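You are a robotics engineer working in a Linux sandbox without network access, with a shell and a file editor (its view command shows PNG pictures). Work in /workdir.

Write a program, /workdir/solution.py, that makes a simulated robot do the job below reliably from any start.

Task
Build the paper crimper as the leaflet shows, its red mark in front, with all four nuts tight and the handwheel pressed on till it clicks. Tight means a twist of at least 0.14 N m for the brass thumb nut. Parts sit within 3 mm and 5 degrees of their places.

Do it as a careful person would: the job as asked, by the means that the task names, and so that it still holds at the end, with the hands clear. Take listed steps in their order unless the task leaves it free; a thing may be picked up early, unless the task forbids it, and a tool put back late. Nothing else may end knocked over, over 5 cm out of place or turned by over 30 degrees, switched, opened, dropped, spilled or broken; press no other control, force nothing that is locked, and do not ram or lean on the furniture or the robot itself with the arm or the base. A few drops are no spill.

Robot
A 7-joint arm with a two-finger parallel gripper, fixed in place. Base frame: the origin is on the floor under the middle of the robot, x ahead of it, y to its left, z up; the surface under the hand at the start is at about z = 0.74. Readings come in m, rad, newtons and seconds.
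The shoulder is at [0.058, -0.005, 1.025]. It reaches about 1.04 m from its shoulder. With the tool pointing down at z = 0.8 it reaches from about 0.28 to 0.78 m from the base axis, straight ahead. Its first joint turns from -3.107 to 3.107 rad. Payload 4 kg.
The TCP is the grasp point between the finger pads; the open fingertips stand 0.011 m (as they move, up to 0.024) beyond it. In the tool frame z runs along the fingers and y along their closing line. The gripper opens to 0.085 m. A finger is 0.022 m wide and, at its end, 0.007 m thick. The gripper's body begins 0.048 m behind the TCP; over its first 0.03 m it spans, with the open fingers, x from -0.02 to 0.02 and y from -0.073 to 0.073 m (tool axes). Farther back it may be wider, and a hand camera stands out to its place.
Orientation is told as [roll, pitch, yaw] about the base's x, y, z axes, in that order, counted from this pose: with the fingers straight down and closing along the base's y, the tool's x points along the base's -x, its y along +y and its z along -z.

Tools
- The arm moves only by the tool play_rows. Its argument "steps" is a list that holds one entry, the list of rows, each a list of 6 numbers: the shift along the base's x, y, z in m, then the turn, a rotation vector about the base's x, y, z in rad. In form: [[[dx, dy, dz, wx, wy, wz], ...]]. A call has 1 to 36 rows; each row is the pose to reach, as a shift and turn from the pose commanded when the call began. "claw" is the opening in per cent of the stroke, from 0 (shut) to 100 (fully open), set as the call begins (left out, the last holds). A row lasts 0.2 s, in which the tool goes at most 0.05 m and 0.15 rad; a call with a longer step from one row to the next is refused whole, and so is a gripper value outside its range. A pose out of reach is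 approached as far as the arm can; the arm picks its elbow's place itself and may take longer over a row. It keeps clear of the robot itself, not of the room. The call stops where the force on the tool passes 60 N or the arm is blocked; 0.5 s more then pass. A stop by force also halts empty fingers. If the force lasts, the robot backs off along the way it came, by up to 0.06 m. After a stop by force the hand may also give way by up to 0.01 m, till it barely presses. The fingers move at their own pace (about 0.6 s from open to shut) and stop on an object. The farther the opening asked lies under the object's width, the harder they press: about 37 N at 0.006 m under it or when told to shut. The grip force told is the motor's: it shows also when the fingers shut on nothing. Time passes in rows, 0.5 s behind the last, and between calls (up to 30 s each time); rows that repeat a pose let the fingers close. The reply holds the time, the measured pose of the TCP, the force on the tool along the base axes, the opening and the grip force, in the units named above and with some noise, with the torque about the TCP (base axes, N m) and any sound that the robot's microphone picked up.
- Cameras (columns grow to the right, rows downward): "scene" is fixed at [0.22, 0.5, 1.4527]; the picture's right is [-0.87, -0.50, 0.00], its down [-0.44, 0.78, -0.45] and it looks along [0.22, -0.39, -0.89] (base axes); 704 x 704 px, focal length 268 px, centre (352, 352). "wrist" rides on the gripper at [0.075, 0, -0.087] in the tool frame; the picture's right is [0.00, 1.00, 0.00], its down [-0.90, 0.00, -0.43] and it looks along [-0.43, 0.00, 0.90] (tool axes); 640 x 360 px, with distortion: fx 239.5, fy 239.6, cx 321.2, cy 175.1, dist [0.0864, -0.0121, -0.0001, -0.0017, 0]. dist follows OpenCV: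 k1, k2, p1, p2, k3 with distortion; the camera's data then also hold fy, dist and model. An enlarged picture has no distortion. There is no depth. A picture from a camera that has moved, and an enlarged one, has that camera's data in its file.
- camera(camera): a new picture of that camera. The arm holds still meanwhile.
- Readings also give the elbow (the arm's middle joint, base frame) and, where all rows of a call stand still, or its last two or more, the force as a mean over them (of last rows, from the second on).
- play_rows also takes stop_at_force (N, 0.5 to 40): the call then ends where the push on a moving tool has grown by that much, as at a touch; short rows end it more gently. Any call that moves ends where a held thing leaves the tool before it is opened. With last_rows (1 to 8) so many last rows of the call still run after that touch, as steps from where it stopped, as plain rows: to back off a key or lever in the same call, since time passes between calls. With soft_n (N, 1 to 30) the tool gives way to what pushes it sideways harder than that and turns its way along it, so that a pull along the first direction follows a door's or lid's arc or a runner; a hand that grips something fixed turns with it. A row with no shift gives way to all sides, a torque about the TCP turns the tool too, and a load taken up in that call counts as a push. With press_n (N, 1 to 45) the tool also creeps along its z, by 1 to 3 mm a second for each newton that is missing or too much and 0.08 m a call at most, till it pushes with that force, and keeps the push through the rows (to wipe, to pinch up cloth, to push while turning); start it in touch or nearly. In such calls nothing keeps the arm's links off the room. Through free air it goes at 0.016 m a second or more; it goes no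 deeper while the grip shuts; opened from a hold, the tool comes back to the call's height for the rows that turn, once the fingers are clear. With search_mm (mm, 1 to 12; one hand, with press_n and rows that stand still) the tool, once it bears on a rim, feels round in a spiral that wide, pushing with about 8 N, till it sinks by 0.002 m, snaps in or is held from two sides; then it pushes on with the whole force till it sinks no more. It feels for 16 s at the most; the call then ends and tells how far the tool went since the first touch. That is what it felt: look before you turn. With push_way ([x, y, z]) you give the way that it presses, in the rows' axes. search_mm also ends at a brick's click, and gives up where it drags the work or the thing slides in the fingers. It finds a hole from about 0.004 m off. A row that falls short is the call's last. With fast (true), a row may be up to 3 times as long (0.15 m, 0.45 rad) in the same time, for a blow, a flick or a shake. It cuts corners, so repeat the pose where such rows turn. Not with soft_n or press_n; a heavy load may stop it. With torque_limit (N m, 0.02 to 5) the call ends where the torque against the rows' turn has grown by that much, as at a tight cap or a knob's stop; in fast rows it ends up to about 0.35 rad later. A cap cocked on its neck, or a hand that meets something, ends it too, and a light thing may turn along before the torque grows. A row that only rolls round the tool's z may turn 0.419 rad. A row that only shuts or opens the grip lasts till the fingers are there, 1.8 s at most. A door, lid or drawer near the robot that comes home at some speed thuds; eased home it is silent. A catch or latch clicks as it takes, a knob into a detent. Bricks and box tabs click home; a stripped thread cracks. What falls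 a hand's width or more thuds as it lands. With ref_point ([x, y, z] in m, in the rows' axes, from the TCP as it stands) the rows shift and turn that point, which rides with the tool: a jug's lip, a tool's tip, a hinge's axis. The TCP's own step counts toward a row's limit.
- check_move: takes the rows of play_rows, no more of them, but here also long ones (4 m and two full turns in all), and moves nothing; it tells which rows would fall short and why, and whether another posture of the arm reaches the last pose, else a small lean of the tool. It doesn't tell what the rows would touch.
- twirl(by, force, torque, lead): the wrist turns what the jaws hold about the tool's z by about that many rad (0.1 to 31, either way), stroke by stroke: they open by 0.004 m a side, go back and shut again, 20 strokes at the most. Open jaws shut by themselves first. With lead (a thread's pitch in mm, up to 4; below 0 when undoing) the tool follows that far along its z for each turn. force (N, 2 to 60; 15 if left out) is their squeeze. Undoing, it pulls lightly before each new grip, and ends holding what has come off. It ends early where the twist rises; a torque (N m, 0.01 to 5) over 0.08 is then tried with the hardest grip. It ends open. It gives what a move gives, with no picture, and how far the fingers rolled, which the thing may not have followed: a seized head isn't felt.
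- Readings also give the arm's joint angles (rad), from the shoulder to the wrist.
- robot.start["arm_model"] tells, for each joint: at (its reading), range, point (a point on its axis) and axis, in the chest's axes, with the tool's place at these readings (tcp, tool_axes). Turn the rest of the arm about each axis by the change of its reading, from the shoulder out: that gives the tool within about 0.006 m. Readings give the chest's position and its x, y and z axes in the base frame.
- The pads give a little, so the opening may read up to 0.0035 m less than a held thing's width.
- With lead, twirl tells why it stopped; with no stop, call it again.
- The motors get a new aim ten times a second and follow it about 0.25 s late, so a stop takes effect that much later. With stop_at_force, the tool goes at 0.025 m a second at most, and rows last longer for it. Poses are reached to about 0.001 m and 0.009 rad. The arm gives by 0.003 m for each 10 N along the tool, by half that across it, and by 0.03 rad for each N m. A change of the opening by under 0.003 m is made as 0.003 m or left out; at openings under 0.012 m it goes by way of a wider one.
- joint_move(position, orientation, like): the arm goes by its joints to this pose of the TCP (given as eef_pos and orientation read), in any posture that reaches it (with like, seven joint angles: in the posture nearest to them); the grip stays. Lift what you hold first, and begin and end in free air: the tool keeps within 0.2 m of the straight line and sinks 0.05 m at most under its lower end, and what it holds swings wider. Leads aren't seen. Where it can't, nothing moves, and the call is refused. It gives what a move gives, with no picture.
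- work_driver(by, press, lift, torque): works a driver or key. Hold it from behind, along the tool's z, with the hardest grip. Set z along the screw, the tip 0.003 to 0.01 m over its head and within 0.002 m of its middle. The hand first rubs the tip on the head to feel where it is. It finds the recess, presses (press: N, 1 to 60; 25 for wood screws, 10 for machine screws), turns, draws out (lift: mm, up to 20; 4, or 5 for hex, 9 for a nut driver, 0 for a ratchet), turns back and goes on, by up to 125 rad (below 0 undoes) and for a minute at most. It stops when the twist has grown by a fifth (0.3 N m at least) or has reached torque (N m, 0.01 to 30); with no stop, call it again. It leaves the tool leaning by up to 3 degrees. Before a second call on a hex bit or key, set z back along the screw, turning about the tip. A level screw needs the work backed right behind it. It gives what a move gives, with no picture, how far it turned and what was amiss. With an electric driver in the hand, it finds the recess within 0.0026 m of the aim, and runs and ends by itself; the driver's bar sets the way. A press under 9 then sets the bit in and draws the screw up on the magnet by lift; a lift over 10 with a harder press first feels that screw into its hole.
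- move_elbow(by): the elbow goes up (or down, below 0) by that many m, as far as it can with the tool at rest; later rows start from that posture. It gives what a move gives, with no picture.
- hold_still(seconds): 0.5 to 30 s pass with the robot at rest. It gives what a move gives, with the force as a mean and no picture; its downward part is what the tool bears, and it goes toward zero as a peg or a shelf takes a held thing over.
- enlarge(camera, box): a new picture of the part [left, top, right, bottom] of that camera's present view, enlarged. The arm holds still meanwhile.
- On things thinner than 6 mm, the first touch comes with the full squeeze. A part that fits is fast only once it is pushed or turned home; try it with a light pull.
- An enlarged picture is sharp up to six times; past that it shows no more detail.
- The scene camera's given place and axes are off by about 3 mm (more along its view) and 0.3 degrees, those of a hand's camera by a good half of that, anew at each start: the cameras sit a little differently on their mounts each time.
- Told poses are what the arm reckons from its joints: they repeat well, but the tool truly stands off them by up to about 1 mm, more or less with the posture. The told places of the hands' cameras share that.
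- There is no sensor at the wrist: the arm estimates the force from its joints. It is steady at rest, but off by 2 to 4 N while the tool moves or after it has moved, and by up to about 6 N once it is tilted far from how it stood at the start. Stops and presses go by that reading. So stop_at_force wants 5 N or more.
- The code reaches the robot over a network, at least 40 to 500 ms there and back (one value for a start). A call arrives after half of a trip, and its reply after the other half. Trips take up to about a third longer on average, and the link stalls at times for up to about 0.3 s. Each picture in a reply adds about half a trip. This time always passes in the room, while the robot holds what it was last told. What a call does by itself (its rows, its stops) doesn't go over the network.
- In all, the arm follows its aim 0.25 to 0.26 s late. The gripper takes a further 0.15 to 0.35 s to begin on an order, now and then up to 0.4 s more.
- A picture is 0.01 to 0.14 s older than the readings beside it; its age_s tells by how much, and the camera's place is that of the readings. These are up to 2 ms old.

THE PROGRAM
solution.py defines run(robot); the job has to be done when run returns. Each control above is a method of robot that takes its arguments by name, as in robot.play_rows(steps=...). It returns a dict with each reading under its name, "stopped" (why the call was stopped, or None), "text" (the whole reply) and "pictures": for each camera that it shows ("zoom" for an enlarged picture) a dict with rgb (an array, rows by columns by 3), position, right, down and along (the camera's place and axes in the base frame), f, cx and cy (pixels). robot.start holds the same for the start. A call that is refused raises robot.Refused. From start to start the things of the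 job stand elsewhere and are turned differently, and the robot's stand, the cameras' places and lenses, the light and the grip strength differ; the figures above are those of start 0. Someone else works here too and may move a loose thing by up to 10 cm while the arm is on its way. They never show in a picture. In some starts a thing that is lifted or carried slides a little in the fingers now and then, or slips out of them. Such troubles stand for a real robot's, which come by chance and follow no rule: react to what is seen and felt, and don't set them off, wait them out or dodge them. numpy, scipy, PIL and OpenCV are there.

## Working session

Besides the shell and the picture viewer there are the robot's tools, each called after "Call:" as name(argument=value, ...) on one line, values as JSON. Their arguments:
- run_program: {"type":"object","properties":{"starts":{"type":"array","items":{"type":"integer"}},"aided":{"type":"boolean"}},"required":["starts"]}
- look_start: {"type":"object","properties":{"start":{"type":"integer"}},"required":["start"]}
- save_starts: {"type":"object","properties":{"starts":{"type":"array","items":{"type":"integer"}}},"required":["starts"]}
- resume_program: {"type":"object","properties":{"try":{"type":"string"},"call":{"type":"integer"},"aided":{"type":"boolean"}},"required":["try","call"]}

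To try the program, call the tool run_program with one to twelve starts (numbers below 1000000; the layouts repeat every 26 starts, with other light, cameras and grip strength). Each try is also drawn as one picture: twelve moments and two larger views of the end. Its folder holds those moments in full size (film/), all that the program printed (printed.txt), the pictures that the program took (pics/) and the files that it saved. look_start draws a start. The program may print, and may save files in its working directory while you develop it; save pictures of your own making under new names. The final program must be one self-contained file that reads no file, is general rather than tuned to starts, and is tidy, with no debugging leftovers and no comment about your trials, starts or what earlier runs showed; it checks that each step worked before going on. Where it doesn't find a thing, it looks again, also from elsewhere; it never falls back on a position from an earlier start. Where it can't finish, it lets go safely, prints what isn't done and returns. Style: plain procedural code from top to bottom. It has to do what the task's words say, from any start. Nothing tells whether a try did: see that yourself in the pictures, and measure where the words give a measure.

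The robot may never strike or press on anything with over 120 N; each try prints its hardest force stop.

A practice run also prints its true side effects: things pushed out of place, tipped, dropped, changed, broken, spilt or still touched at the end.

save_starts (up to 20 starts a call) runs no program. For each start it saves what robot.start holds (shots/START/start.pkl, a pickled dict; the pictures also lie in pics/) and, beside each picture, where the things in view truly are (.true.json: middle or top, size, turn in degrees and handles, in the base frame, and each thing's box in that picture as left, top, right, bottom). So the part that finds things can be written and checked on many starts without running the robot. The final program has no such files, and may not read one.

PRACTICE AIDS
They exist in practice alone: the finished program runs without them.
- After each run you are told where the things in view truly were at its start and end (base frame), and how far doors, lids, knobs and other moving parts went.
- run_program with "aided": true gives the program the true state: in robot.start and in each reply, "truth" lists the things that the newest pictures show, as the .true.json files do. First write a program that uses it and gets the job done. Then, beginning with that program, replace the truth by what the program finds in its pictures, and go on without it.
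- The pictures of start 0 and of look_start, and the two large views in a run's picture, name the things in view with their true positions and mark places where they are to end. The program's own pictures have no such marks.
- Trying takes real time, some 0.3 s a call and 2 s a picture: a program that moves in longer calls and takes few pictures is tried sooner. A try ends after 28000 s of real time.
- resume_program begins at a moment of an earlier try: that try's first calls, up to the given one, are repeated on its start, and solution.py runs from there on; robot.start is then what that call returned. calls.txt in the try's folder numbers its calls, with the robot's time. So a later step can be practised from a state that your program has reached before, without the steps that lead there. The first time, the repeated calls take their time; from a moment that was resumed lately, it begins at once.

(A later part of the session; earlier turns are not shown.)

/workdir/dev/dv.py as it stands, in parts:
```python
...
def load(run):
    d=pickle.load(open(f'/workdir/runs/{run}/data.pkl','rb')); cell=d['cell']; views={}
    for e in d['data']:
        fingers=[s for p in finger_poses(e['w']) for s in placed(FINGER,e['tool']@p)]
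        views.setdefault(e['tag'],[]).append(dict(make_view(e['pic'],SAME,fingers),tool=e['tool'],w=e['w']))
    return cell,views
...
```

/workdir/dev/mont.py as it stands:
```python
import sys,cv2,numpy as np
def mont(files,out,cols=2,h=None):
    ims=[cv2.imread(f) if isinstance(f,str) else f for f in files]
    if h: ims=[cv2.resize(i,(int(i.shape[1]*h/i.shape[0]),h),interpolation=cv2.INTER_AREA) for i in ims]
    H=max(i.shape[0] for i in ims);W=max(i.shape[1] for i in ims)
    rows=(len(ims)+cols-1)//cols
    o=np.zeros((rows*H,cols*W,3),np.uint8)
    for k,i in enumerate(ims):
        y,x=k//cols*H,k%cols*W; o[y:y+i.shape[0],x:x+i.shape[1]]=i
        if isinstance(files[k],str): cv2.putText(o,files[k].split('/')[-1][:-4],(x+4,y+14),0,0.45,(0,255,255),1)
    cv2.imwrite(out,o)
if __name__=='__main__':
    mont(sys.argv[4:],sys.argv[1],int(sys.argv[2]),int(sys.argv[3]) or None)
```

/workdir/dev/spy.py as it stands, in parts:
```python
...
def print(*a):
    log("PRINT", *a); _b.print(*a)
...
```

View /tmp/wheel030.png

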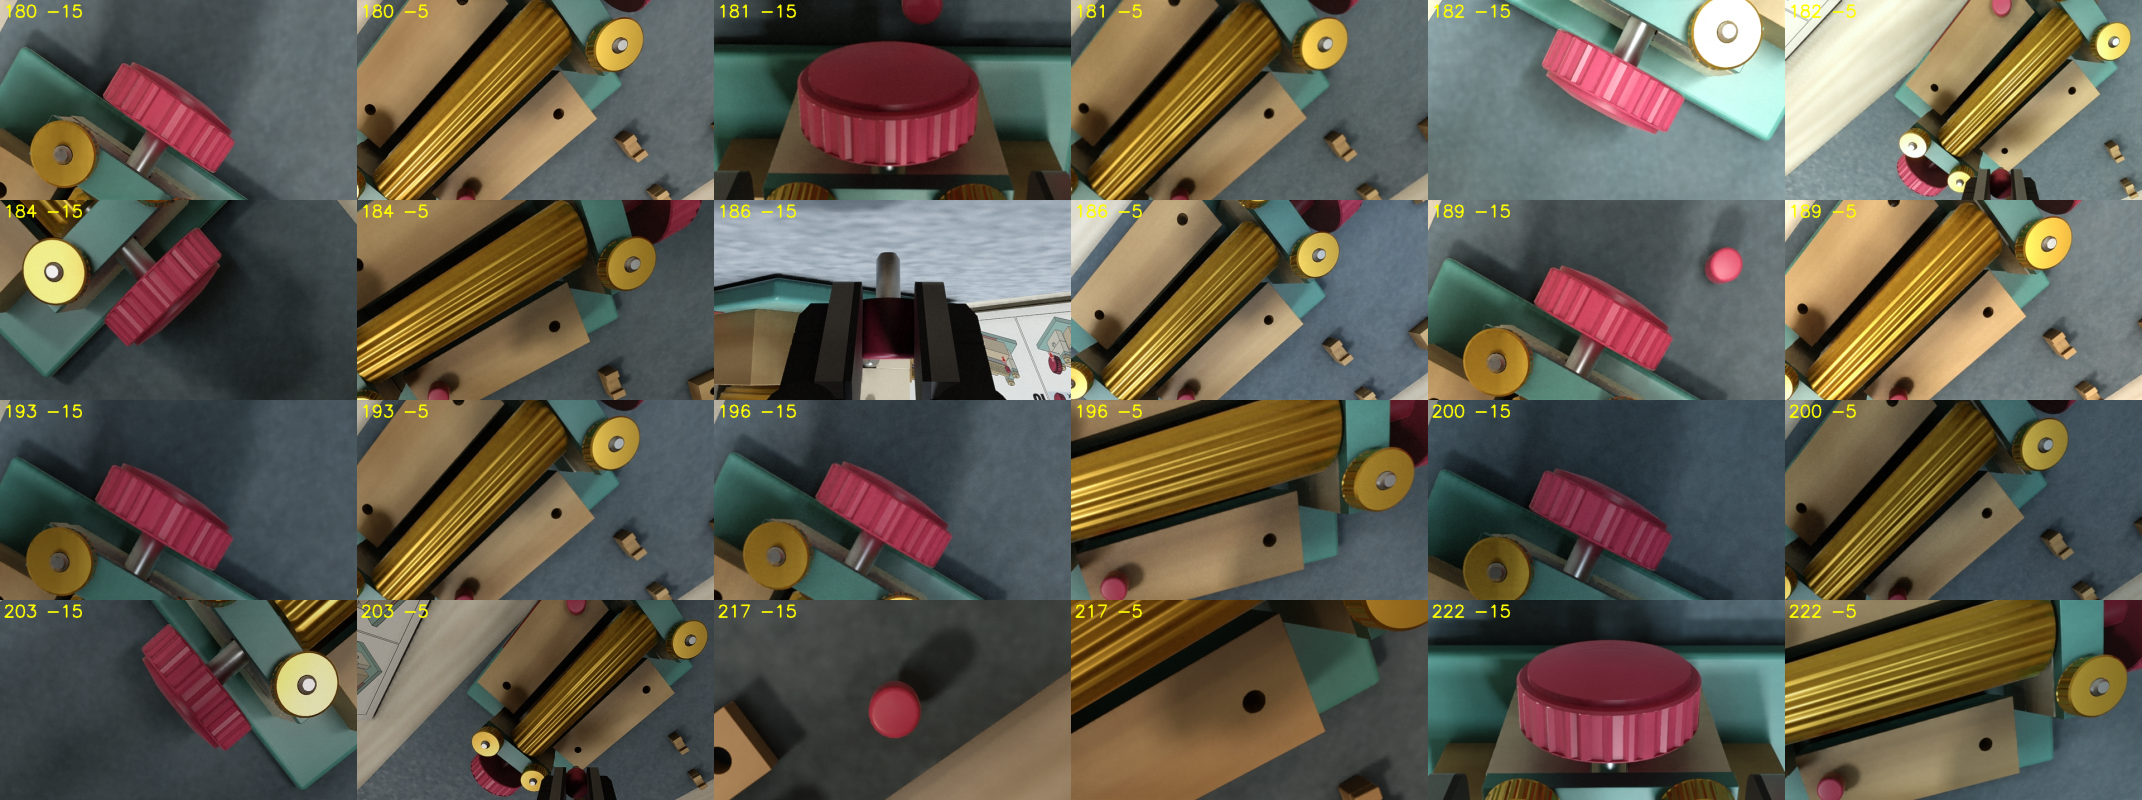

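View /tmp/retry030_a.png

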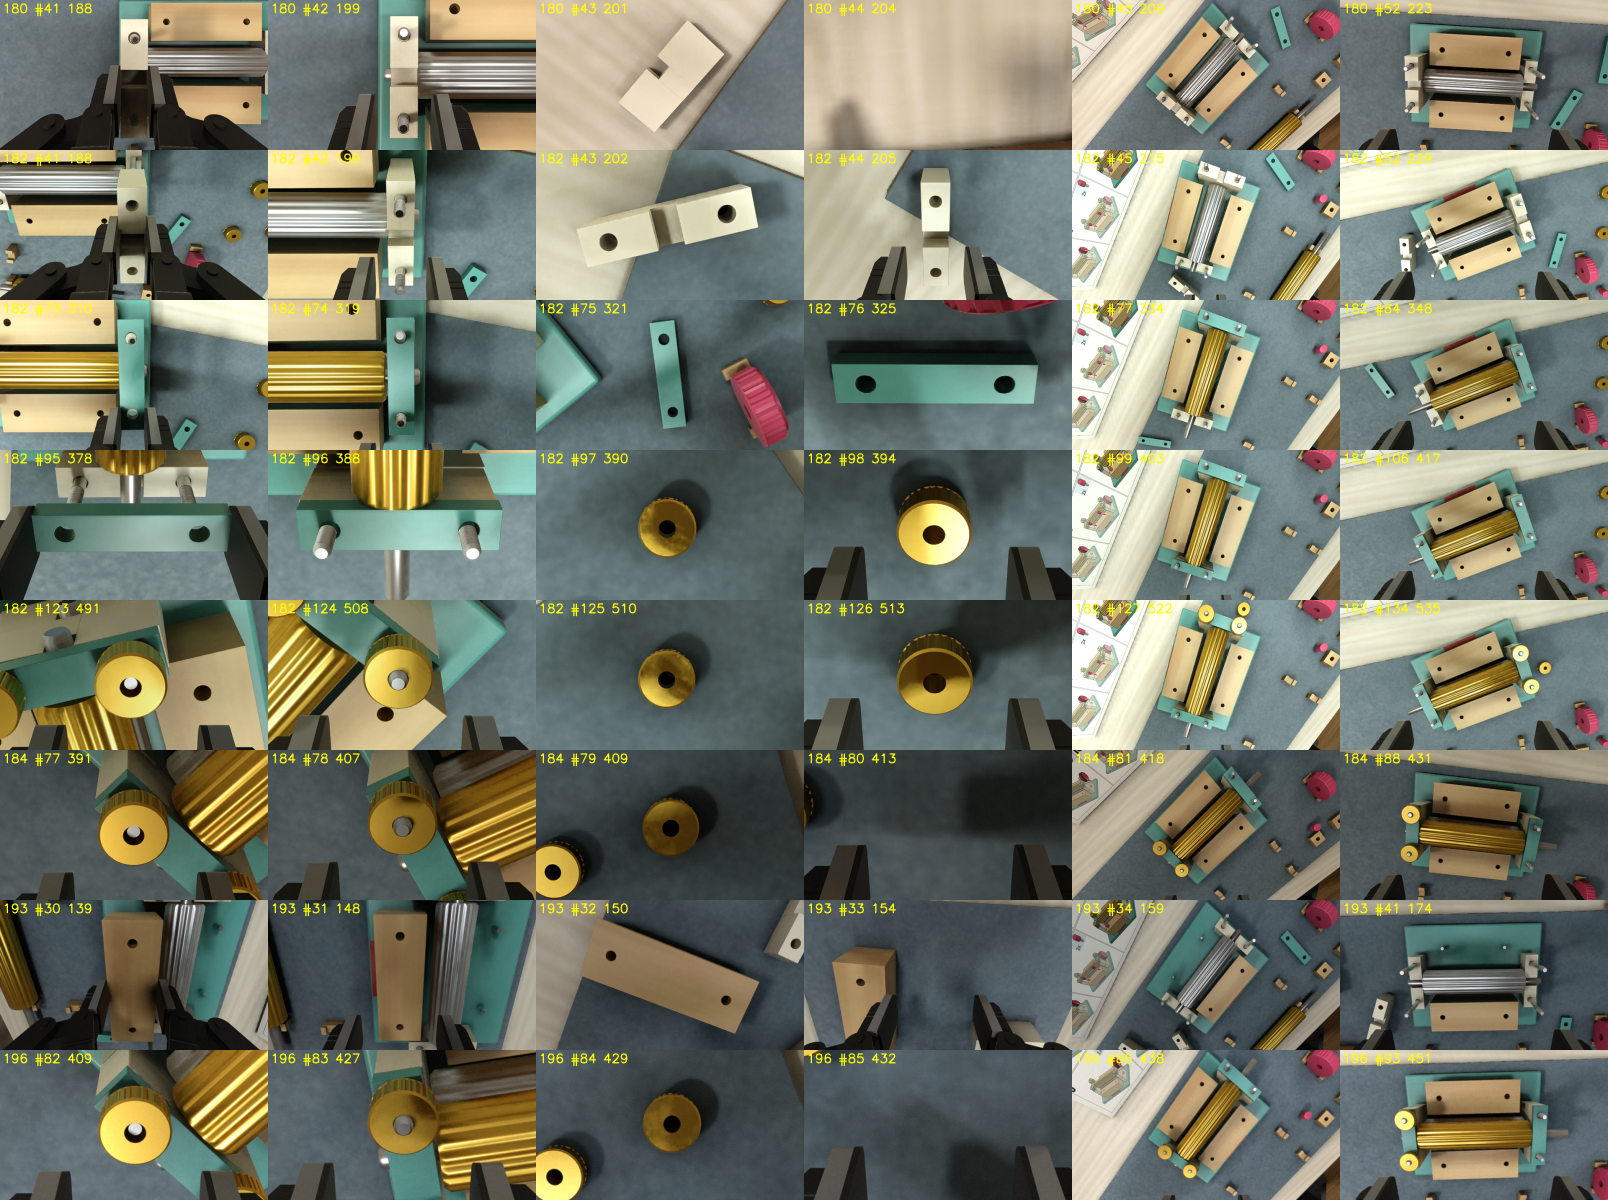

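View /tmp/retry030_b.png

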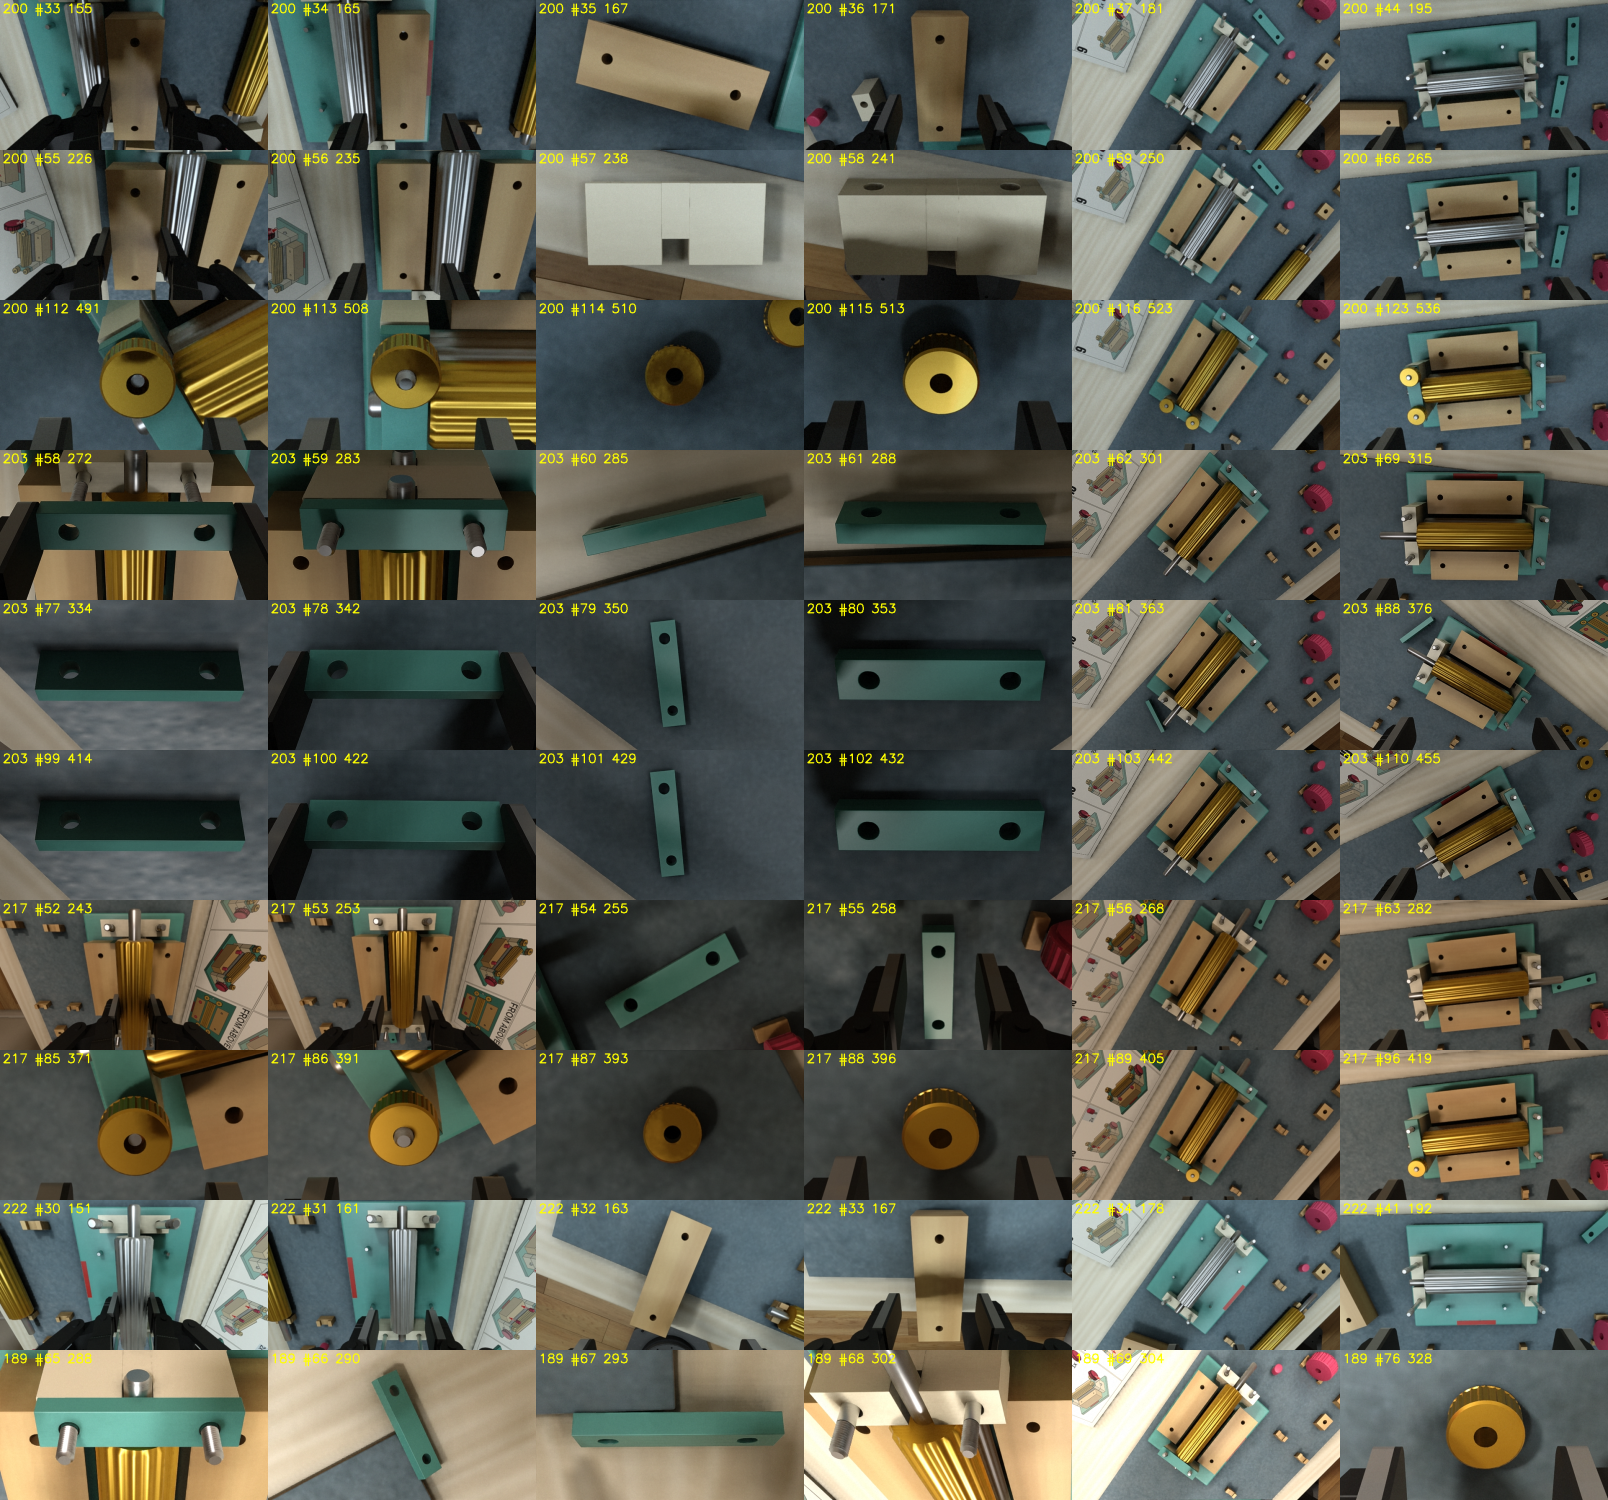

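```bash
cd /workdir; ls runs/030_start189; sed -n 1,3p runs/030_start189/calls.txt | cut -c1-250; echo ...; awk 'NR>=290 && NR<=322' runs/030_start189/calls.txt | cut -c1-170; echo; for d in runs/030_start*; do echo $d thud=$(grep -ci thud $d/calls.txt) left=$(grep -ciE 'left the|leaves|slipp' $d/calls.txt) click=$(grep -ci click $d/calls.txt); done
```

```text
calls.txt
film
film.png
pics
printed.txt
solution.py
1 0.1 s camera
2 6.8 s play_rows
3 6.9 s enlarge
...
290 600.6 s play_rows
291 604.7 s play_rows
292 604.8 s enlarge
293 606.2 s play_rows
294 607.5 s play_rows
295 608.7 s play_rows
296 610.7 s play_rows
297 612.1 s play_rows
298 615.5 s play_rows
299 615.7 s enlarge
300 617.5 s play_rows
301 617.7 s enlarge
302 620.1 s play_rows
303 621.1 s play_rows
304 623.2 s play_rows
305 626.1 s play_rows
306 627.4 s play_rows
307 629.2 s play_rows
308 630.1 s play_rows
309 630.2 s enlarge
310 631.9 s play_rows
311 632.7 s play_rows
312 635.6 s play_rows
313 669.2 s twirl
314 670.2 s play_rows
315 704.1 s twirl
316 705.0 s play_rows
317 747.6 s twirl
318 748.4 s play_rows
319 782.0 s twirl
320 782.8 s play_rows
321 822.3 s twirl
322 824.2 s play_rows

runs/030_start180 thud=0 left=0 click=0
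runs/030_start181 thud=0 left=0 click=0
runs/030_start182 thud=0 left=0 click=0
runs/030_start184 thud=0 left=0 click=0
runs/030_start186 thud=0 left=0 click=0
runs/030_start189 thud=0 left=0 click=0
runs/030_start193 thud=0 left=0 click=0
runs/030_start196 thud=0 left=0 click=0
runs/030_start200 thud=0 left=0 click=0
runs/030_start203 thud=0 left=0 click=0
runs/030_start217 thud=0 left=0 click=0
runs/030_start222 thud=0 left=0 click=0
```

```bash
cd /workdir; python3 - <<'E'
import glob,cv2,sys
sys.path.insert(0,'/workdir/dev')
from mont import mont
ps=sorted(glob.glob('/workdir/runs/030_start189/pics/*_zoom.png'))
fs=[]
for k in range(64,76):
    im=cv2.imread(ps[k]); cv2.putText(im,f'189 #{k} {ps[k][-12:-9]}',(6,30),0,1,(0,255,255),2); fs.append(im)
mont(fs,'/tmp/s189.png',4,220)
E
wc -l solution.py; grep -n "^def " solution.py | sed -n 1,200p
```

```text
1824 solution.py
23:def unit(v):
27:def shift(*p):
33:def turn(axis, angle):
39:def apply(pose, points):
43:def inverse(pose):
50:def nudged(pose, step):
58:def step_between(start, end):
63:def angle_between(a, b):
67:def heading(v):
71:def wrap(angle, period=360):
79:def edge_rows(points, tangents, first, second, radius):
84:def line(a, b, first=(0, 0, 0), second=(0, 0, 0), radius=0.0, spacing=2.5):
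91:def spokes(axis, count):
97:def ring(centre, normal, size, count=20, rim=False, radius=0.0):
104:def box_edges(low, high, radius=0.0, spacing=2.5):
118:def hull(corners):
123:def box(low, high):
127:def prism(half, profile):
131:def rod(radius, bottom, top, foot=(0, 0, 0)):
135:def placed(solids, pose):
143:def placed_edges(edges, pose):
148:def corners_of(solids):
152:def skin(solid, spacing):
163:def distances(points, solids, limit=30.0):
173:def hidden(points, eye, solids, grow):
187:def outline(shape, eye):
223:def bar_shape(half, holes=(), hole_size=0.0, spacing=2.5):
229:def block_shape():
240:def roller_shape(shaft_end):
248:def nut_shape():
255:def wheel_shape():
261:def peg_shape():
267:def base_shape():
279:def leaflet_shape():
317:def solids_of(kind, pose):
321:def resting(kind, pose, height):
328:def camera_pose(picture):
335:def make_view(picture, correction=SAME, screens=()):
342:def project(view, points):
348:def inside(view, pixels, margin=3):
353:def sample(image, pixels):
357:def tint_of(colours):
361:def likeness(colours, cast, name):
369:def colour_cast(colours, name):
374:def colour_match(view, kind, pose, screens=(), may_blend=False):
391:def edges_in_sight(view, shape, pose, screens):
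402:def match_edges(view, shape, pose, reach, screens=()):
429:def edge_noise(view, pose, reach):
436:def fit(views, shape, guess, slack, axes=SAME, screens=(), start=None, reaches=REACHES):
458:def edge_evidence(view, kind, pose, screens=(), benefit=0.0):
470:def evidence(view, kind, pose, screens=(), may_blend=False):
475:def shaft_contrast(view, pose, screens):
485:def notch_match(view, pose, screens):
491:def right_way_round(views, kind, pose, screens):
497:def doubled(directions):
505:def likely_poses(view, shape, guess, slack, span, axes=SAME, screens=(), turns=40, most=4):
524:def top_view(view, plane, extent, pitch):
537:def edge_field(image, blur=1.0, faint=0.035):
546:def sightings(view, kind, rest, period, ground, extent, pitch=1.0, most=6):
581:def stray_colour(view, kind, known):
594:def poses_by_colour(views, kind, known, spots):
641:def fingertip(width):
646:def finger_poses(width):
651:def hand_points(width):
658:def take_in(cell, reply):
667:def command(cell, name, **arguments):
675:def wrist_from_shoulder(cell, tool):
679:def stance(cell, tool, winding=0):
691:def tool_at(position, facing, lean=(0, 0, 0)):
696:def strain(cell, tool):
710:def within_reach(cell, tool, pivot=None):
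725:def reach_cost(cell, tool, most_lean):
731:def leg(cell, start, end, pace=45.0):
743:def play(cell, poses, opening=None, **options):
757:def is_at(cell, goal, leeway=4):
762:def feel_to(cell, goal, pace, force, pivot=None):
768:def set_opening(cell, opening):
772:def holding(cell):
776:def held_pose(cell):
780:def raised(cell, tool):
788:def way_over(cell, goal):
800:def unwind(cell):
812:def travel(cell, goal, opening=None):
829:def draw_back(cell):
845:def crimper(cell, base=None):
851:def solids_in(things):
855:def shape_of(things):
860:def wrist_view(cell, frame):
867:def view_of(cell, points, margin):
877:def viewpoint(cell, target, distance, facing, ray=(0, -0.29, 1)):
885:def best_sighting(view, kind, ground, extent, pitch, slack, reaches):
893:def find_mat(cell, picture):
907:def find_leaflet(view, mat):
923:def pads_shape(width):
930:def tool_as_seen(view, pads):
942:def solve_mount(cell, base_views, finger_view):
966:def with_mark_in_front(views, base):
976:def calibrate(cell, views, finger_view):
993:def floor_under(cell, points):
1001:def levelled(kind, pose):
1011:def unspun(kind, pose):
1018:def along_sight(view, pose, rise):
1024:def locate(cell, view, kind, guess, screens):
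1041:def overlap(a, b):
1052:def identify(cell, view, kind, guess, span, screens, enough):
1065:def hints(cell, views, kind, rest, period, known):
1076:def things_in(cell, views, wanted):
1105:def get_bearings(cell, sweep):
1124:def base_in(cell, views):
1142:def find_base(cell):
1157:def holders_of(thing):
1168:def unbuilt(cell, kind):
1172:def all_lie_loose(cell, kind):
1176:def survey(cell):
1199:def step_for(name, kind, pose, entry, **more):
1258:def grasps(kind):
1272:def alike_poses(kind, pose):
1279:def obstacles(cell, but=None):
1284:def room_cost(cell, tool, width, gaps, solids, least):
1303:def near(solids, point):
1307:def tilt_cost(tools):
1312:def best_goal(cell, option, goals, solids, known):
1328:def clear_of_floor(cell, tools, widths):
1337:def plan_for(cell, thing, start, goals, most_lean, limit=40):
1360:def free_spot(cell, thing):
1367:def by_way_of_mat(cell, thing, seats, limit):
1388:def choose_plan(cell, step, thing, choosy):
1406:def look_closely(cell, thing, span):
1420:def between_pads(kind, grip):
1431:def pick_up(cell, plan):
1461:def measure_grip(cell):
1478:def let_go(cell, gap):
1487:def set_down(cell, goal):
1496:def preference(cell, thing):
1502:def look_over(cell, thing):
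1508:def fetch(cell, step, things):
1533:def tool_for(cell, step, seat, left):
1538:def left_to_go(cell, step, seat):
1542:def bring(cell, step, seat, left, pace, force):
1547:def measure_seat(cell, step, seat):
1572:def line_up(cell, step, seat):
1588:def wiggle(cell, step, seat):
1597:def feel_for_hole(cell, step, seat):
1602:def slide_on(cell, step, seat):
1618:def press_home(cell, step, seat):
1626:def clicked(cell):
1630:def put_on(cell, step, plan):
1648:def as_part(cell, step, pose, score):
1656:def score_of(part):
1660:def near_its_place(cell, step, view):
1676:def find_on_crimper(cell, step):
1694:def anywhere_on_crimper(cell, step, views):
1712:def search_crimper(cell, step):
1721:def is_on(cell, step, part):
1727:def tighten(cell, step):
1750:def new_cell(robot):
1761:def free_hand(cell):
1777:def attempt(cell, step, tries):
1801:def persist(action, ways):
1811:def run(robot):
```

View /tmp/s189.png

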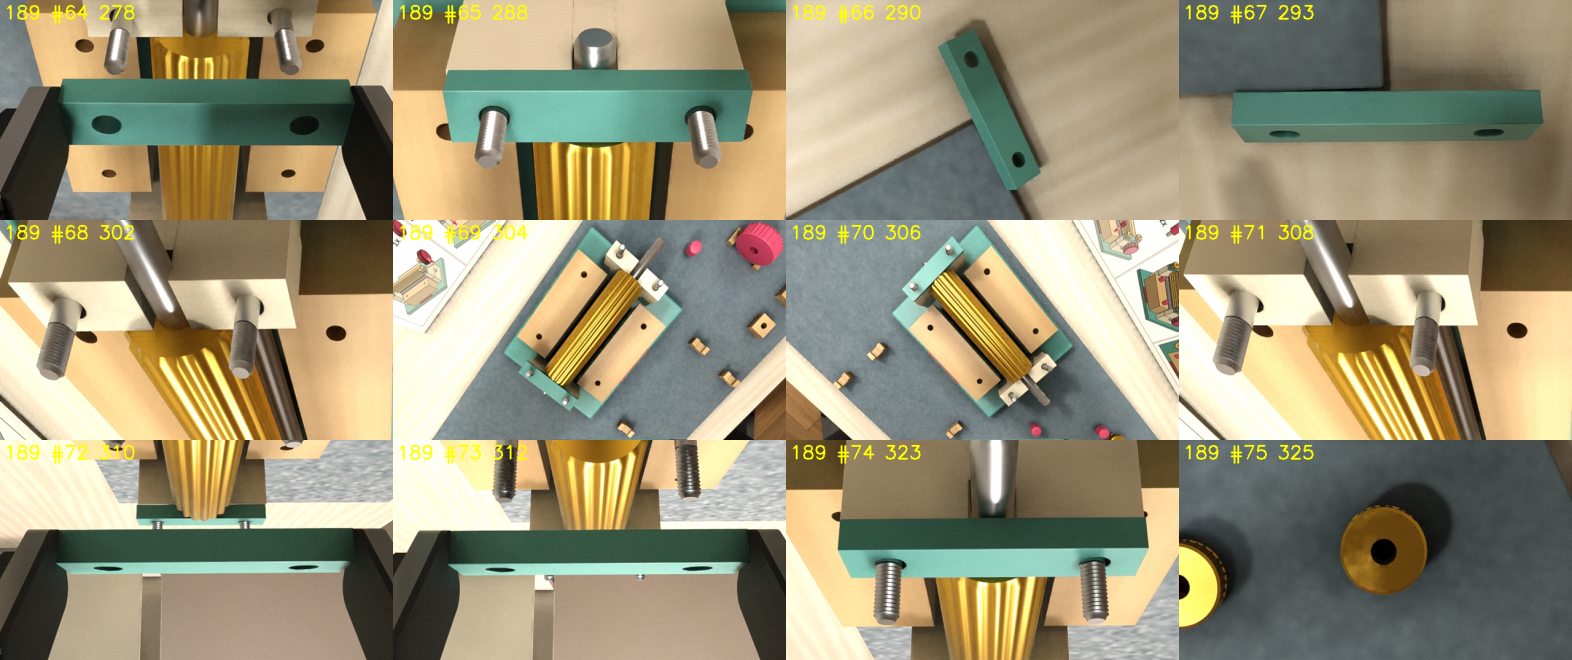

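```bash
cd /workdir; sed -n '1195,1256p;1428,1476p;1600,1824p' solution.py
```

```text
# entry: how far before its place a part first meets the crimper. way: how it goes on from there.
# catch: over what distance it may then catch. thread: how much of the way it has to be screwed.
# short: how far from its place it may be let go. anchor: the part that it goes onto, if not the base.

def step_for(name, kind, pose, entry, **more):
    return dict(dict(name=name, kind=kind, pose=pose, entry=entry, way=-Z, catch=5, thread=0, short=0, anchor=None), **more)


SIDES = {"left": -1, "right": 1}
ENDS = {"front": -1, "rear": 1}
FRONT_TABLE = step_for("front feed table", "feed table", shift(0, -44, 20.5), PIN_TOP)
GOLD_ROLLER = step_for("gold roller", "gold roller", shift(0, 0, 58.5) @ ON_END, 21)
STEPS = [
    *(step_for(f"lower {side} block", "bearing block", shift(75 * x, 0, 16) @ turn(Z, 90), 86, catch=18)
      for side, x in SIDES.items()),
    step_for("silver roller", "silver roller", shift(0, 0, 26.5) @ ON_END, 21),
    FRONT_TABLE,
    step_for("rear feed table", "feed table", shift(0, 44, 20.5), PIN_TOP),
    *(step_for(f"upper {side} block", "bearing block", shift(75 * x, 0, 48) @ turn(Z, 90), 54, catch=18)
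      for side, x in SIDES.items()),
    GOLD_ROLLER,
    *(step_for(f"{side} cap", "bearing cap", shift(75 * x, 0, 68) @ turn(Z, 90), 22, catch=18)
      for side, x in SIDES.items()),
    *(step_for(f"{end} {side} nut", "thumb nut", shift(75 * x, 24 * y, 77.5), 14, thread=6, short=6)
      for side, x in SIDES.items() for end, y in ENDS.items()),
    step_for("handwheel", "handwheel", shift(105, 0, 58.5) @ ON_END, 14, way=-X, anchor=GOLD_ROLLER),
    *(step_for(f"{side} peg", "guide peg", shift(42 * x, -44, 48), 12, short=5.5, anchor=FRONT_TABLE)
      for side, x in SIDES.items()),
]


# ---------------------------------------------------------------- choosing a grasp
# A hold: the turns from closing along the part's y, the width, half the size of what the pads
# touch, the points aimed at, how far the fingertips go past them, and a cost.

STEEPEST = 62
TIPS = {"feed table": 33, "bearing cap": 33, "thumb nut": 33, "bearing block": 18}  # tipped so far, a part still rights itself
ACROSS, ENDWISE = ([turn(Z, angle), turn(Z, angle + 180)] for angle in (0, 90))
ALONG_HOLES = [turn(X, 90), turn(X, -90)]
ALL_ROUND = [turn(Z, angle) for angle in range(0, 360, 15)]
MIDDLE = [(0, 0, 0)]
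ROLLER_HOLDS = [(ALL_ROUND, 31, (0, 66), MIDDLE, (8, 5), 0)]
ROLLER_HOLDS += [(ALL_ROUND, 31, (0, 66), [(0, 0, -z), (0, 0, z)], (5, 2), z / 3) for z in (15, 30, 45)]
ROLLER_HOLDS += [(ALL_ROUND, 10, (0, 88), [(0, 0, -80), (0, 0, 80)], (6, 4), 18)]
HOLDS = {
    "bearing block": [(ACROSS, 16, (35, 16), MIDDLE, (0, -5), 0),
                      (ENDWISE, 70, (8, 16), [(0, 0, 0), (0, 0, 8)], (5, 2, -1), 1.5),
                      (ALONG_HOLES, 32, (35, 8), MIDDLE, (4, 0, -3), 3)],
    "bearing cap": [(ENDWISE, 70, (8, 4), MIDDLE, (2.5, 1, 0, -1, -2, -3.5, -5), 0),
                    (ACROSS, 16, (35, 4), [(0, 0, 0), (-27, 0, 0), (27, 0, 0)], (2.5, 1, -1, -3), 1.5),
                    (ALONG_HOLES, 8, (35, 8), MIDDLE, (4, 0, -3), 3)],
    "feed table": [(ACROSS, 40, (58, 20.5), MIDDLE, (-6, -11, -13.5), 0),
                   (ALONG_HOLES, 41, (58, 20), MIDDLE, (-6, -11), 3)],
    "silver roller": ROLLER_HOLDS,
    "gold roller": ROLLER_HOLDS,
    "thumb nut": [(ALL_ROUND, 22, (0, 5.5), MIDDLE, (2.5, 0, -2.5), 0)],
    "handwheel": [(ALL_ROUND, 50, (0, 7), MIDDLE, (8, 5, 2), 0)],
    "guide peg": [(ALL_ROUND, 14, (0, 7), [(0, 0, 0), (0, 0, 3)], (4.5, 2, 0), 0),
                  (ALL_ROUND, 14, (0, 7), [(0, 0, -3), (0, 0, -6)], (2, 0, -1.5, -3), 1)],
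}


    return nudged(grip, np.r_[0, -grip[1, 3], 0, np.cross(square, Y)])


def pick_up(cell, plan):
    """Takes the plan's thing; gives False, with the hand above it, if it no longer lies as planned."""
    thing, width, planned = plan["thing"], plan["width"], plan["thing"]["pose"]
    opening = min(STROKE, width + plan["gap"])
    grasp = within_reach(cell, planned @ plan["grasp"])
    top = corners_of(solids_of(thing["kind"], planned))[:, 2].max()
    back = (top + 22 - apply(grasp, fingertip(opening) * Z)[2]) / -grasp[2, 2]
    travel(cell, within_reach(cell, grasp @ shift(-back * Z)), opening)
    look_closely(cell, thing, 6)
    change = step_between(planned, thing["pose"])
    if "round" in SHAPES[thing["kind"]]:
        change[3:] = unit(np.cross(planned[:3, 2], thing["pose"][:3, 2])) * np.radians(angle_between(planned[:3, 2], thing["pose"][:3, 2]))
    if np.linalg.norm(change[:3]) > 4 or np.linalg.norm(change[3:]) > 0.2:
        return False
    thing["pose"] = nudged(planned, change)
    grasp = within_reach(cell, thing["pose"] @ plan["grasp"])
    for left, pace in ((back - 16, 5), (4, 4), (0, 2)):
        if not feel_to(cell, grasp @ shift(-left * Z), pace, 10) and not is_at(cell, grasp, 2.5):
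            raise Trouble(f"the fingers met something on the way to the {thing['kind']}")
    grip = between_pads(thing["kind"], inverse(cell["tool"]) @ thing["pose"])
    set_opening(cell, width - SQUEEZE)
    cell["held"] = dict(kind=thing["kind"], grip=grip, width=width, origin=thing["pose"])
    if not holding(cell):
        raise Trouble(f"the fingers missed the {thing['kind']}")
    cell["loose"] = [other for other in cell["loose"] if other is not thing]
    if not feel_to(cell, shift(thing.get("way out", 15 * Z)) @ cell["tool"], 5, 20):
        raise Trouble(f"the {thing['kind']} did not come free")
    return True


def measure_grip(cell):
    """Looks at the part in the hand and tells how surely it showed; a slide is believed the less, the longer."""
    kind = cell["held"]["kind"]
    if not holding(cell):
        raise Trouble(f"the {kind} slipped out of the fingers")
    view = view_of(cell, corners_of(solids_of(kind, held_pose(cell))), 12)
    shape, tool, guess, slack = SHAPES[kind], cell["tool"], held_pose(cell), (3, 0.2, 3, 0.3, 10, 0.3)
    poses = [fit([view], shape, guess, (0.6, 0.2, 0.3, 0.3, 1, 0.3), tool, reaches=REACHES[4:])[0]]
    for start in [shift(-sag * Z) @ guess for sag in (0, 5, 10)] + likely_poses(view, shape, guess, slack, 10, tool, turns=24):
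        poses.append(fit([view], shape, guess, slack, tool, start=start, reaches=REACHES[1:])[0])
    slides = [np.linalg.norm(step_between(guess, pose) * (1, 1, 1, 20, 20, 20)) for pose in poses]
    scores = [edge_evidence(view, kind, pose, benefit=0.5) - 0.07 * np.sqrt(min(slide, 5)) for pose, slide in zip(poses, slides)]
    pose = poses[np.argmax(scores)]
    cell["held"]["grip"] = inverse(tool) @ pose
    return max(scores)



def slide_on(cell, step, seat):
    """Slides the lined-up part on, slowly where it may catch; tells whether it went all the way."""
    free, end = step["entry"] - step["catch"], step["thread"]
    stages = [(free + 7, 1.2, 8), (free, 1, 8), (end + 4, 4, 12), (end - 5, 0.8, 6)]
    for remedy in (None, wiggle, feel_for_hole, wiggle, feel_for_hole):
        if remedy:
            remedy(cell, step, seat)
        for left, pace, force in stages:
            if left < left_to_go(cell, step, seat) - 2:
                if not bring(cell, step, seat, left, pace, force) or left_to_go(cell, step, seat) > left + 2.5:
                    break
        if not holding(cell) or left_to_go(cell, step, seat) < step["short"] + 3.5:
            return holding(cell) and (left_to_go(cell, step, seat) > end - 3.5 or step["kind"] == "handwheel")
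    return False


def press_home(cell, step, seat):
    """Presses the wheel on, harder each time; tells whether it has clicked or withstands a light pull."""
    for force in (10, 16, 22):
        if not clicked(cell):
            bring(cell, step, seat, -2 - force / 2.5, 0.5, force)
    return clicked(cell) or not bring(cell, step, seat, 6, 1, 7)


def clicked(cell):
    return any("snap" in sound or "click" in sound for sound in cell["heard"])


def put_on(cell, step, plan):
    seat = shift(-step["short"] * Z) @ inverse(cell["base"]) @ plan["goal"]
    for _ in range(3):
        measured = measure_seat(cell, step, seat)
        if measured is None:
            find_base(cell)
            continue
        line_up(cell, step, measured)
        cell["heard"] = []
        if slide_on(cell, step, measured) and (step["kind"] != "handwheel" or press_home(cell, step, measured)):
            cell["let go"] = True
            let_go(cell, plan["release"])
            return
        if not holding(cell) or not bring(cell, step, measured, step["entry"] + 10, 4, 20):
            break
    raise Trouble(f"the {step['name']} did not go on")


def as_part(cell, step, pose, score):
    """The step's part at a pose on the crimper: how far it has left to go, and the way to take it off."""
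    way, off = cell["base"][:3, :3] @ step["way"], (cell["base"] @ step["pose"] - pose)[:3, 3]
    left = off @ way if np.linalg.norm(np.cross(off, way)) < 8 else np.inf
    return {"kind": step["kind"], "pose": pose, "score": score, "left": left,
            "way out": (left - step["entry"] - 5) * way if left < step["entry"] + 2 else 30 * Z}


def score_of(part):
    return part["score"] if part else 0


def near_its_place(cell, step, view):
    """The step's part as it shows best in the view: at its place, on the way there or, a roller, askew on top."""
    kind, shape, screens, found = step["kind"], SHAPES[step["kind"]], solids_in(crimper(cell)), []
    seat, way = cell["base"] @ step["pose"], cell["base"][:3, :3] @ step["way"]
    guesses = [(shift(-left * way) @ seat, left > step["thread"]) for left in range(0, int(step["entry"]) + 1, 3)]
    if "roller" in kind:
        for end, yaw in itertools.product((-75, 75), range(-8, 9, 2)):
            askew = shift(end * X) @ turn(Z, yaw) @ turn(Y, np.copysign(4, end)) @ shift(-end * X)
            guesses.append((cell["base"] @ shift(step["pose"][:3, 3]) @ askew @ ON_END, True))
    for guess, amiss in guesses:
        pose, _ = fit([view], shape, guess, (0.6, 0.6, 1, 1, 1, 1), screens=screens, reaches=REACHES[3:])
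        pose = right_way_round([view], kind, pose, screens)
        found.append(as_part(cell, step, pose, evidence(view, kind, pose, screens, may_blend=True) - 0.1 * amiss))
    return max(found, key=score_of)


def find_on_crimper(cell, step):
    """Looks for the step's part near its place, from other sides too while in doubt; None if it doesn't show.

    Unless the hand has let it go there, it has to show clearly.
    """
    seat, way, found = cell["base"] @ step["pose"], cell["base"][:3, :3] @ step["way"], []
    corners = corners_of(solids_of(step["kind"], seat))
    for angle in (None, -50, 50):
        if angle:
            travel(cell, raised(cell, viewpoint(cell, seat[:3, 3], 220, heading(seat[:, 3]) + angle)), STROKE)
        view = view_of(cell, np.vstack([corners, corners - (step["entry"] if angle else step["thread"]) * way]), 10)
        found.append(near_its_place(cell, step, view))
        if found[-1]["score"] > SURE:
            break
    part = max(found, key=score_of)
    return part if part["score"] > (0.2 if cell["let go"] else 0.38) else None


def anywhere_on_crimper(cell, step, views):
    """The step's part as the views show it best anywhere on the crimper, lying in any way; None if they don't."""
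    kind, built, found = step["kind"], crimper(cell), []
    screens = solids_in(built)
    spots = apply(cell["base"], list(itertools.product(range(-112, 113, 7), range(-91, 92, 7), range(0, 106, 7))))
    mat = dict(kind="mat", pose=cell["mat"] @ shift(-MAT[2] / 2 * Z))
    poses = poses_by_colour(views, kind, [mat] + built + cell["loose"], spots)[:60]
    level = [shift(pose[:3, 3]) @ turn(Z, heading(pose[:, 0])) @ rest for pose in poses[::5] for rest, _ in SHAPES[kind]["rests"][:2]]
    for guess in poses + level:
        pose, _ = fit(views, SHAPES[kind], guess, (8, 8, 8, 15, 15, 15), screens=screens, reaches=(6, 6, 4) + REACHES)
        pose = unspun(kind, right_way_round(views, kind, pose, screens))
        part = as_part(cell, step, pose, np.mean([evidence(view, kind, pose, screens) for view in views]))
        if not any(overlap(part, other) for other in built + cell["phantoms"] if other["kind"] == kind):
            found.append(part)
    part = max(found, key=score_of, default=None)
    return part if score_of(part) > 0.3 else None


def search_crimper(cell, step):
    """Looks at the crimper from three sides for a part that has fallen onto it."""
    middle, views = apply(cell["base"], 45 * Z), []
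    for ray in ((-0.45, -0.35, 1), (0.45, -0.35, 1), (0, -0.05, 1)):
        travel(cell, raised(cell, viewpoint(cell, middle, 280, heading(middle) + (-30, 0, 30)[cell["tries"] % 3], ray)), STROKE)
        views.append(view_of(cell, corners_of(solids_of("base", cell["base"])), 35))
    return anywhere_on_crimper(cell, step, views)


def is_on(cell, step, part):
    if not part or angle_between(part["pose"][:3, 2], (cell["base"] @ step["pose"])[:3, 2]) > (2.5 if "roller" in step["kind"] else 10):
        return False
    return part["left"] < step["thread"] + 4 and (step["kind"] != "handwheel" or cell["let go"])


def tighten(cell, step):
    """Stands the hand upright round the nut on its stud and turns it till the twist is reached.

    A stop that comes before the end of the thread counts only if it comes twice running.
    """
    middle = apply(cell["base"], step["pose"][:3, 3] + (fingertip(22) - 0.5) * Z)
    travel(cell, within_reach(cell, tool_at(middle + 22 * Z, stance(cell, cell["tool"])[0])), 32)
    stops = []
    for count in range(1, 13):
        upright = tool_at(middle, stance(cell, cell["tool"], cell["last_joint"])[0])
        if not feel_to(cell, upright, 2, 8) and not is_at(cell, upright, 2.5):
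            raise Trouble(f"the fingers met something on the way to the {step['name']}")
        stops.append(command(cell, "twirl", by=TWIRL, lead=PITCH, force=15, torque=TWIST) or "")
        if stops[-1] and (count * TWIRL / (2 * np.pi) * PITCH > step["thread"] or any(stops[-2:-1])):
            break
    draw_back(cell)
    nut = find_on_crimper(cell, step)
    if "torque asked" not in stops[-1] or not nut or nut["left"] > 3:
        raise Trouble(f"the {step['name']} is not tight")


# ---------------------------------------------------------------- the job

def new_cell(robot):
    start = robot.start
    wrist = start["pictures"]["wrist"]
    cell = dict(robot=robot, held=None, built=[], loose=[], phantoms=[], holders=None, heard=[], correction=SAME, cast=np.zeros(2),
                shoulder=1000 * np.add(start["arm_model"]["point"][1], start["chest position"]),
                lens=dict(f=wrist["f"], centre=np.array([wrist["cx"], wrist["cy"]])))
    take_in(cell, start)
    cell["mount"] = inverse(cell["tool"]) @ camera_pose(wrist)
    return cell


def free_hand(cell):
    """Empties and raises the hand after a mishap; a part that it still holds is put back."""
    if holding(cell) and feel_to(cell, raised(cell, cell["tool"]), 5, 20):
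        try:
            set_down(cell, cell["held"]["origin"])
        except Trouble:
            if holding(cell):
                feel_to(cell, shift(-150 * Z) @ cell["tool"], 3, 6)
    cell["held"] = None
    if cell["width"] < STROKE - 2:
        set_opening(cell, cell["width"] + 8)
    if raised(cell, cell["tool"])[2, 3] > cell["tool"][2, 3] + 1:
        feel_to(cell, cell["tool"] @ shift(-20 * Z), 5, 15)
        feel_to(cell, raised(cell, cell["tool"]), 5, 20)


def attempt(cell, step, tries):
    """One try at a step; after earlier tries, it first looks where everything now is."""
    cell["tries"], part = tries, None
    cell["let go"] = tries > 0 and cell["let go"]
    if tries:
        free_hand(cell)
        find_base(cell)
        part = find_on_crimper(cell, step)
        part = part if score_of(part) > SURE else max(part, search_crimper(cell, step), key=score_of)
    if (tries and score_of(part) <= SURE) or not cell["loose"]:
        survey(cell)
        part = None if all_lie_loose(cell, step["kind"]) else part
    if not is_on(cell, step, part):
        cell["loose"] = [thing for thing in cell["loose"] if not (part and overlap(thing, part))]
        things = [part] if part else [thing for thing in cell["loose"] if thing["kind"] == step["kind"]]
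        cell["let go"] = False
        put_on(cell, step, fetch(cell, step, things))
        part = find_on_crimper(cell, step)
        if not is_on(cell, step, part):
            raise Trouble(f"the {step['name']} is not in its place")
    if step["thread"]:
        tighten(cell, step)


def persist(action, ways):
    """Tries the action in one way after the other till it goes through."""
    for way in ways:
        try:
            return action(way)
        except (Trouble, ValueError, cv2.error) as trouble:
            mishap = trouble
    raise Trouble(mishap)


def run(robot):
    cell = new_cell(robot)
    try:
        persist(functools.partial(get_bearings, cell), (0, -60, 110, -50))
        for step in STEPS:
            persist(functools.partial(attempt, cell, step), range(7))
            cell["built"].append(step)
        print("The paper crimper is built.")
    except Trouble as trouble:
        print(f"Stopped because {trouble}. Not done:", ", ".join(step["name"] for step in STEPS[len(cell["built"]):]))
    if "base" in cell:
        with contextlib.suppress(Trouble):
            free_hand(cell)
            play(cell, leg(cell, cell["tool"], within_reach(cell, shift(80 * Z) @ cell["tool"])))
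```

View /workdir/start0/pics/000_scene.png

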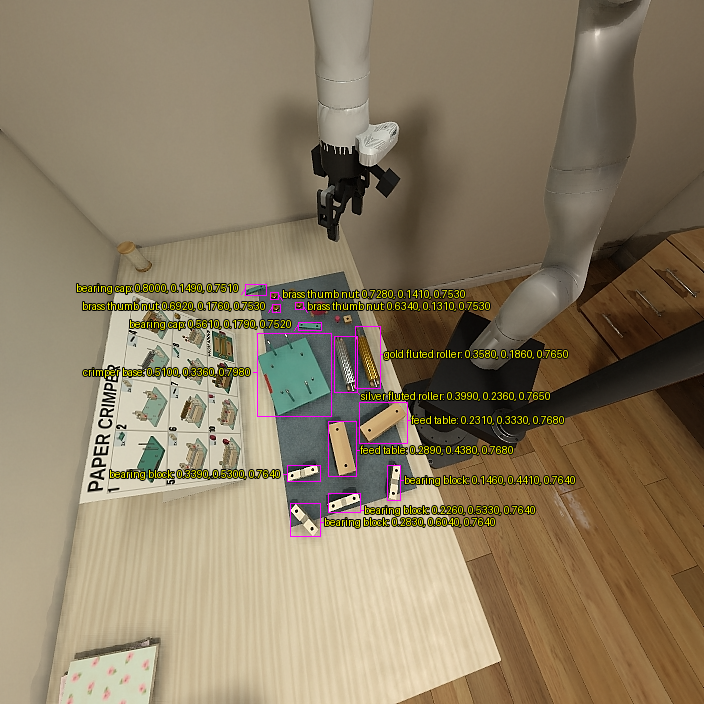

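```bash
cd /workdir; python3 - <<'E'
import glob,json,cv2,sys,numpy as np
sys.path.insert(0,'/workdir/dev')
from mont import mont
def aim(p):
    j=json.load(open(p[:-4]+'.json'))
    im=cv2.imread(p); h,w=im.shape[:2]
    d=np.array(j['along'])+np.array(j['right'])*(w/2-j['cx'])/j['f']+np.array(j['down'])*(h/2-j['cy'])/j['f']
    o=np.array(j['position']); t=(0.755-o[2])/d[2]
    return (o+t*d)[:2]
fs=[]
for s,n in [(182,45),(182,77),(182,99),(182,127),(200,37),(200,59),(200,116),(203,62),(203,81),(203,103),(217,56),(217,89),(222,34)]:
    ps=sorted(glob.glob(f'runs/030_start{s}/pics/*_zoom.png'))
    a=aim(ps[n-1])
    print(s,n,'before',a.round(3),'after',[ (k,int(1000*np.linalg.norm(aim(ps[k])-a))) for k in range(n+14,n+17)])
    for k in (n-1,n+14,n+15,n+16):
        im=cv2.imread(ps[k]); cv2.putText(im,f'{s} #{k} {ps[k][-12:-9]}',(6,30),0,1,(0,255,255),2); fs.append(im)
mont(fs,'/tmp/drops030.png',8,130)
E
```

```text
182 45 before [0.279 0.603] after [(59, 225), (60, 230), (61, 289)]
182 77 before [0.561 0.176] after [(91, 342), (92, 339), (93, 220)]
182 99 before [0.684 0.098] after [(113, 58), (114, 59), (115, 253)]
182 127 before [0.692 0.176] after [(141, 78), (142, 78), (143, 510)]
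200 37 before [0.366 0.52 ] after [(51, 3), (52, 1), (53, 176)]
200 59 before [0.247 0.377] after [(73, 177), (74, 179), (75, 151)]
200 116 before [0.685 0.239] after [(130, 49), (131, 51), (132, 193)]
203 62 before [0.621 0.344] after [(76, 596), (77, 595), (78, 593)]
203 81 before [0.061 0.535] after [(95, 225), (96, 225), (97, 15)]
203 103 before [0.061 0.536] after [(117, 7), (118, 8), (119, 262)]
217 56 before [0.585 0.262] after [(70, 4), (71, 0), (72, 238)]
217 89 before [0.686 0.168] after [(103, 59), (104, 59), (105, 363)]
222 34 before [0.192 0.476] after [(48, 3), (49, 1), (50, 284)]
```

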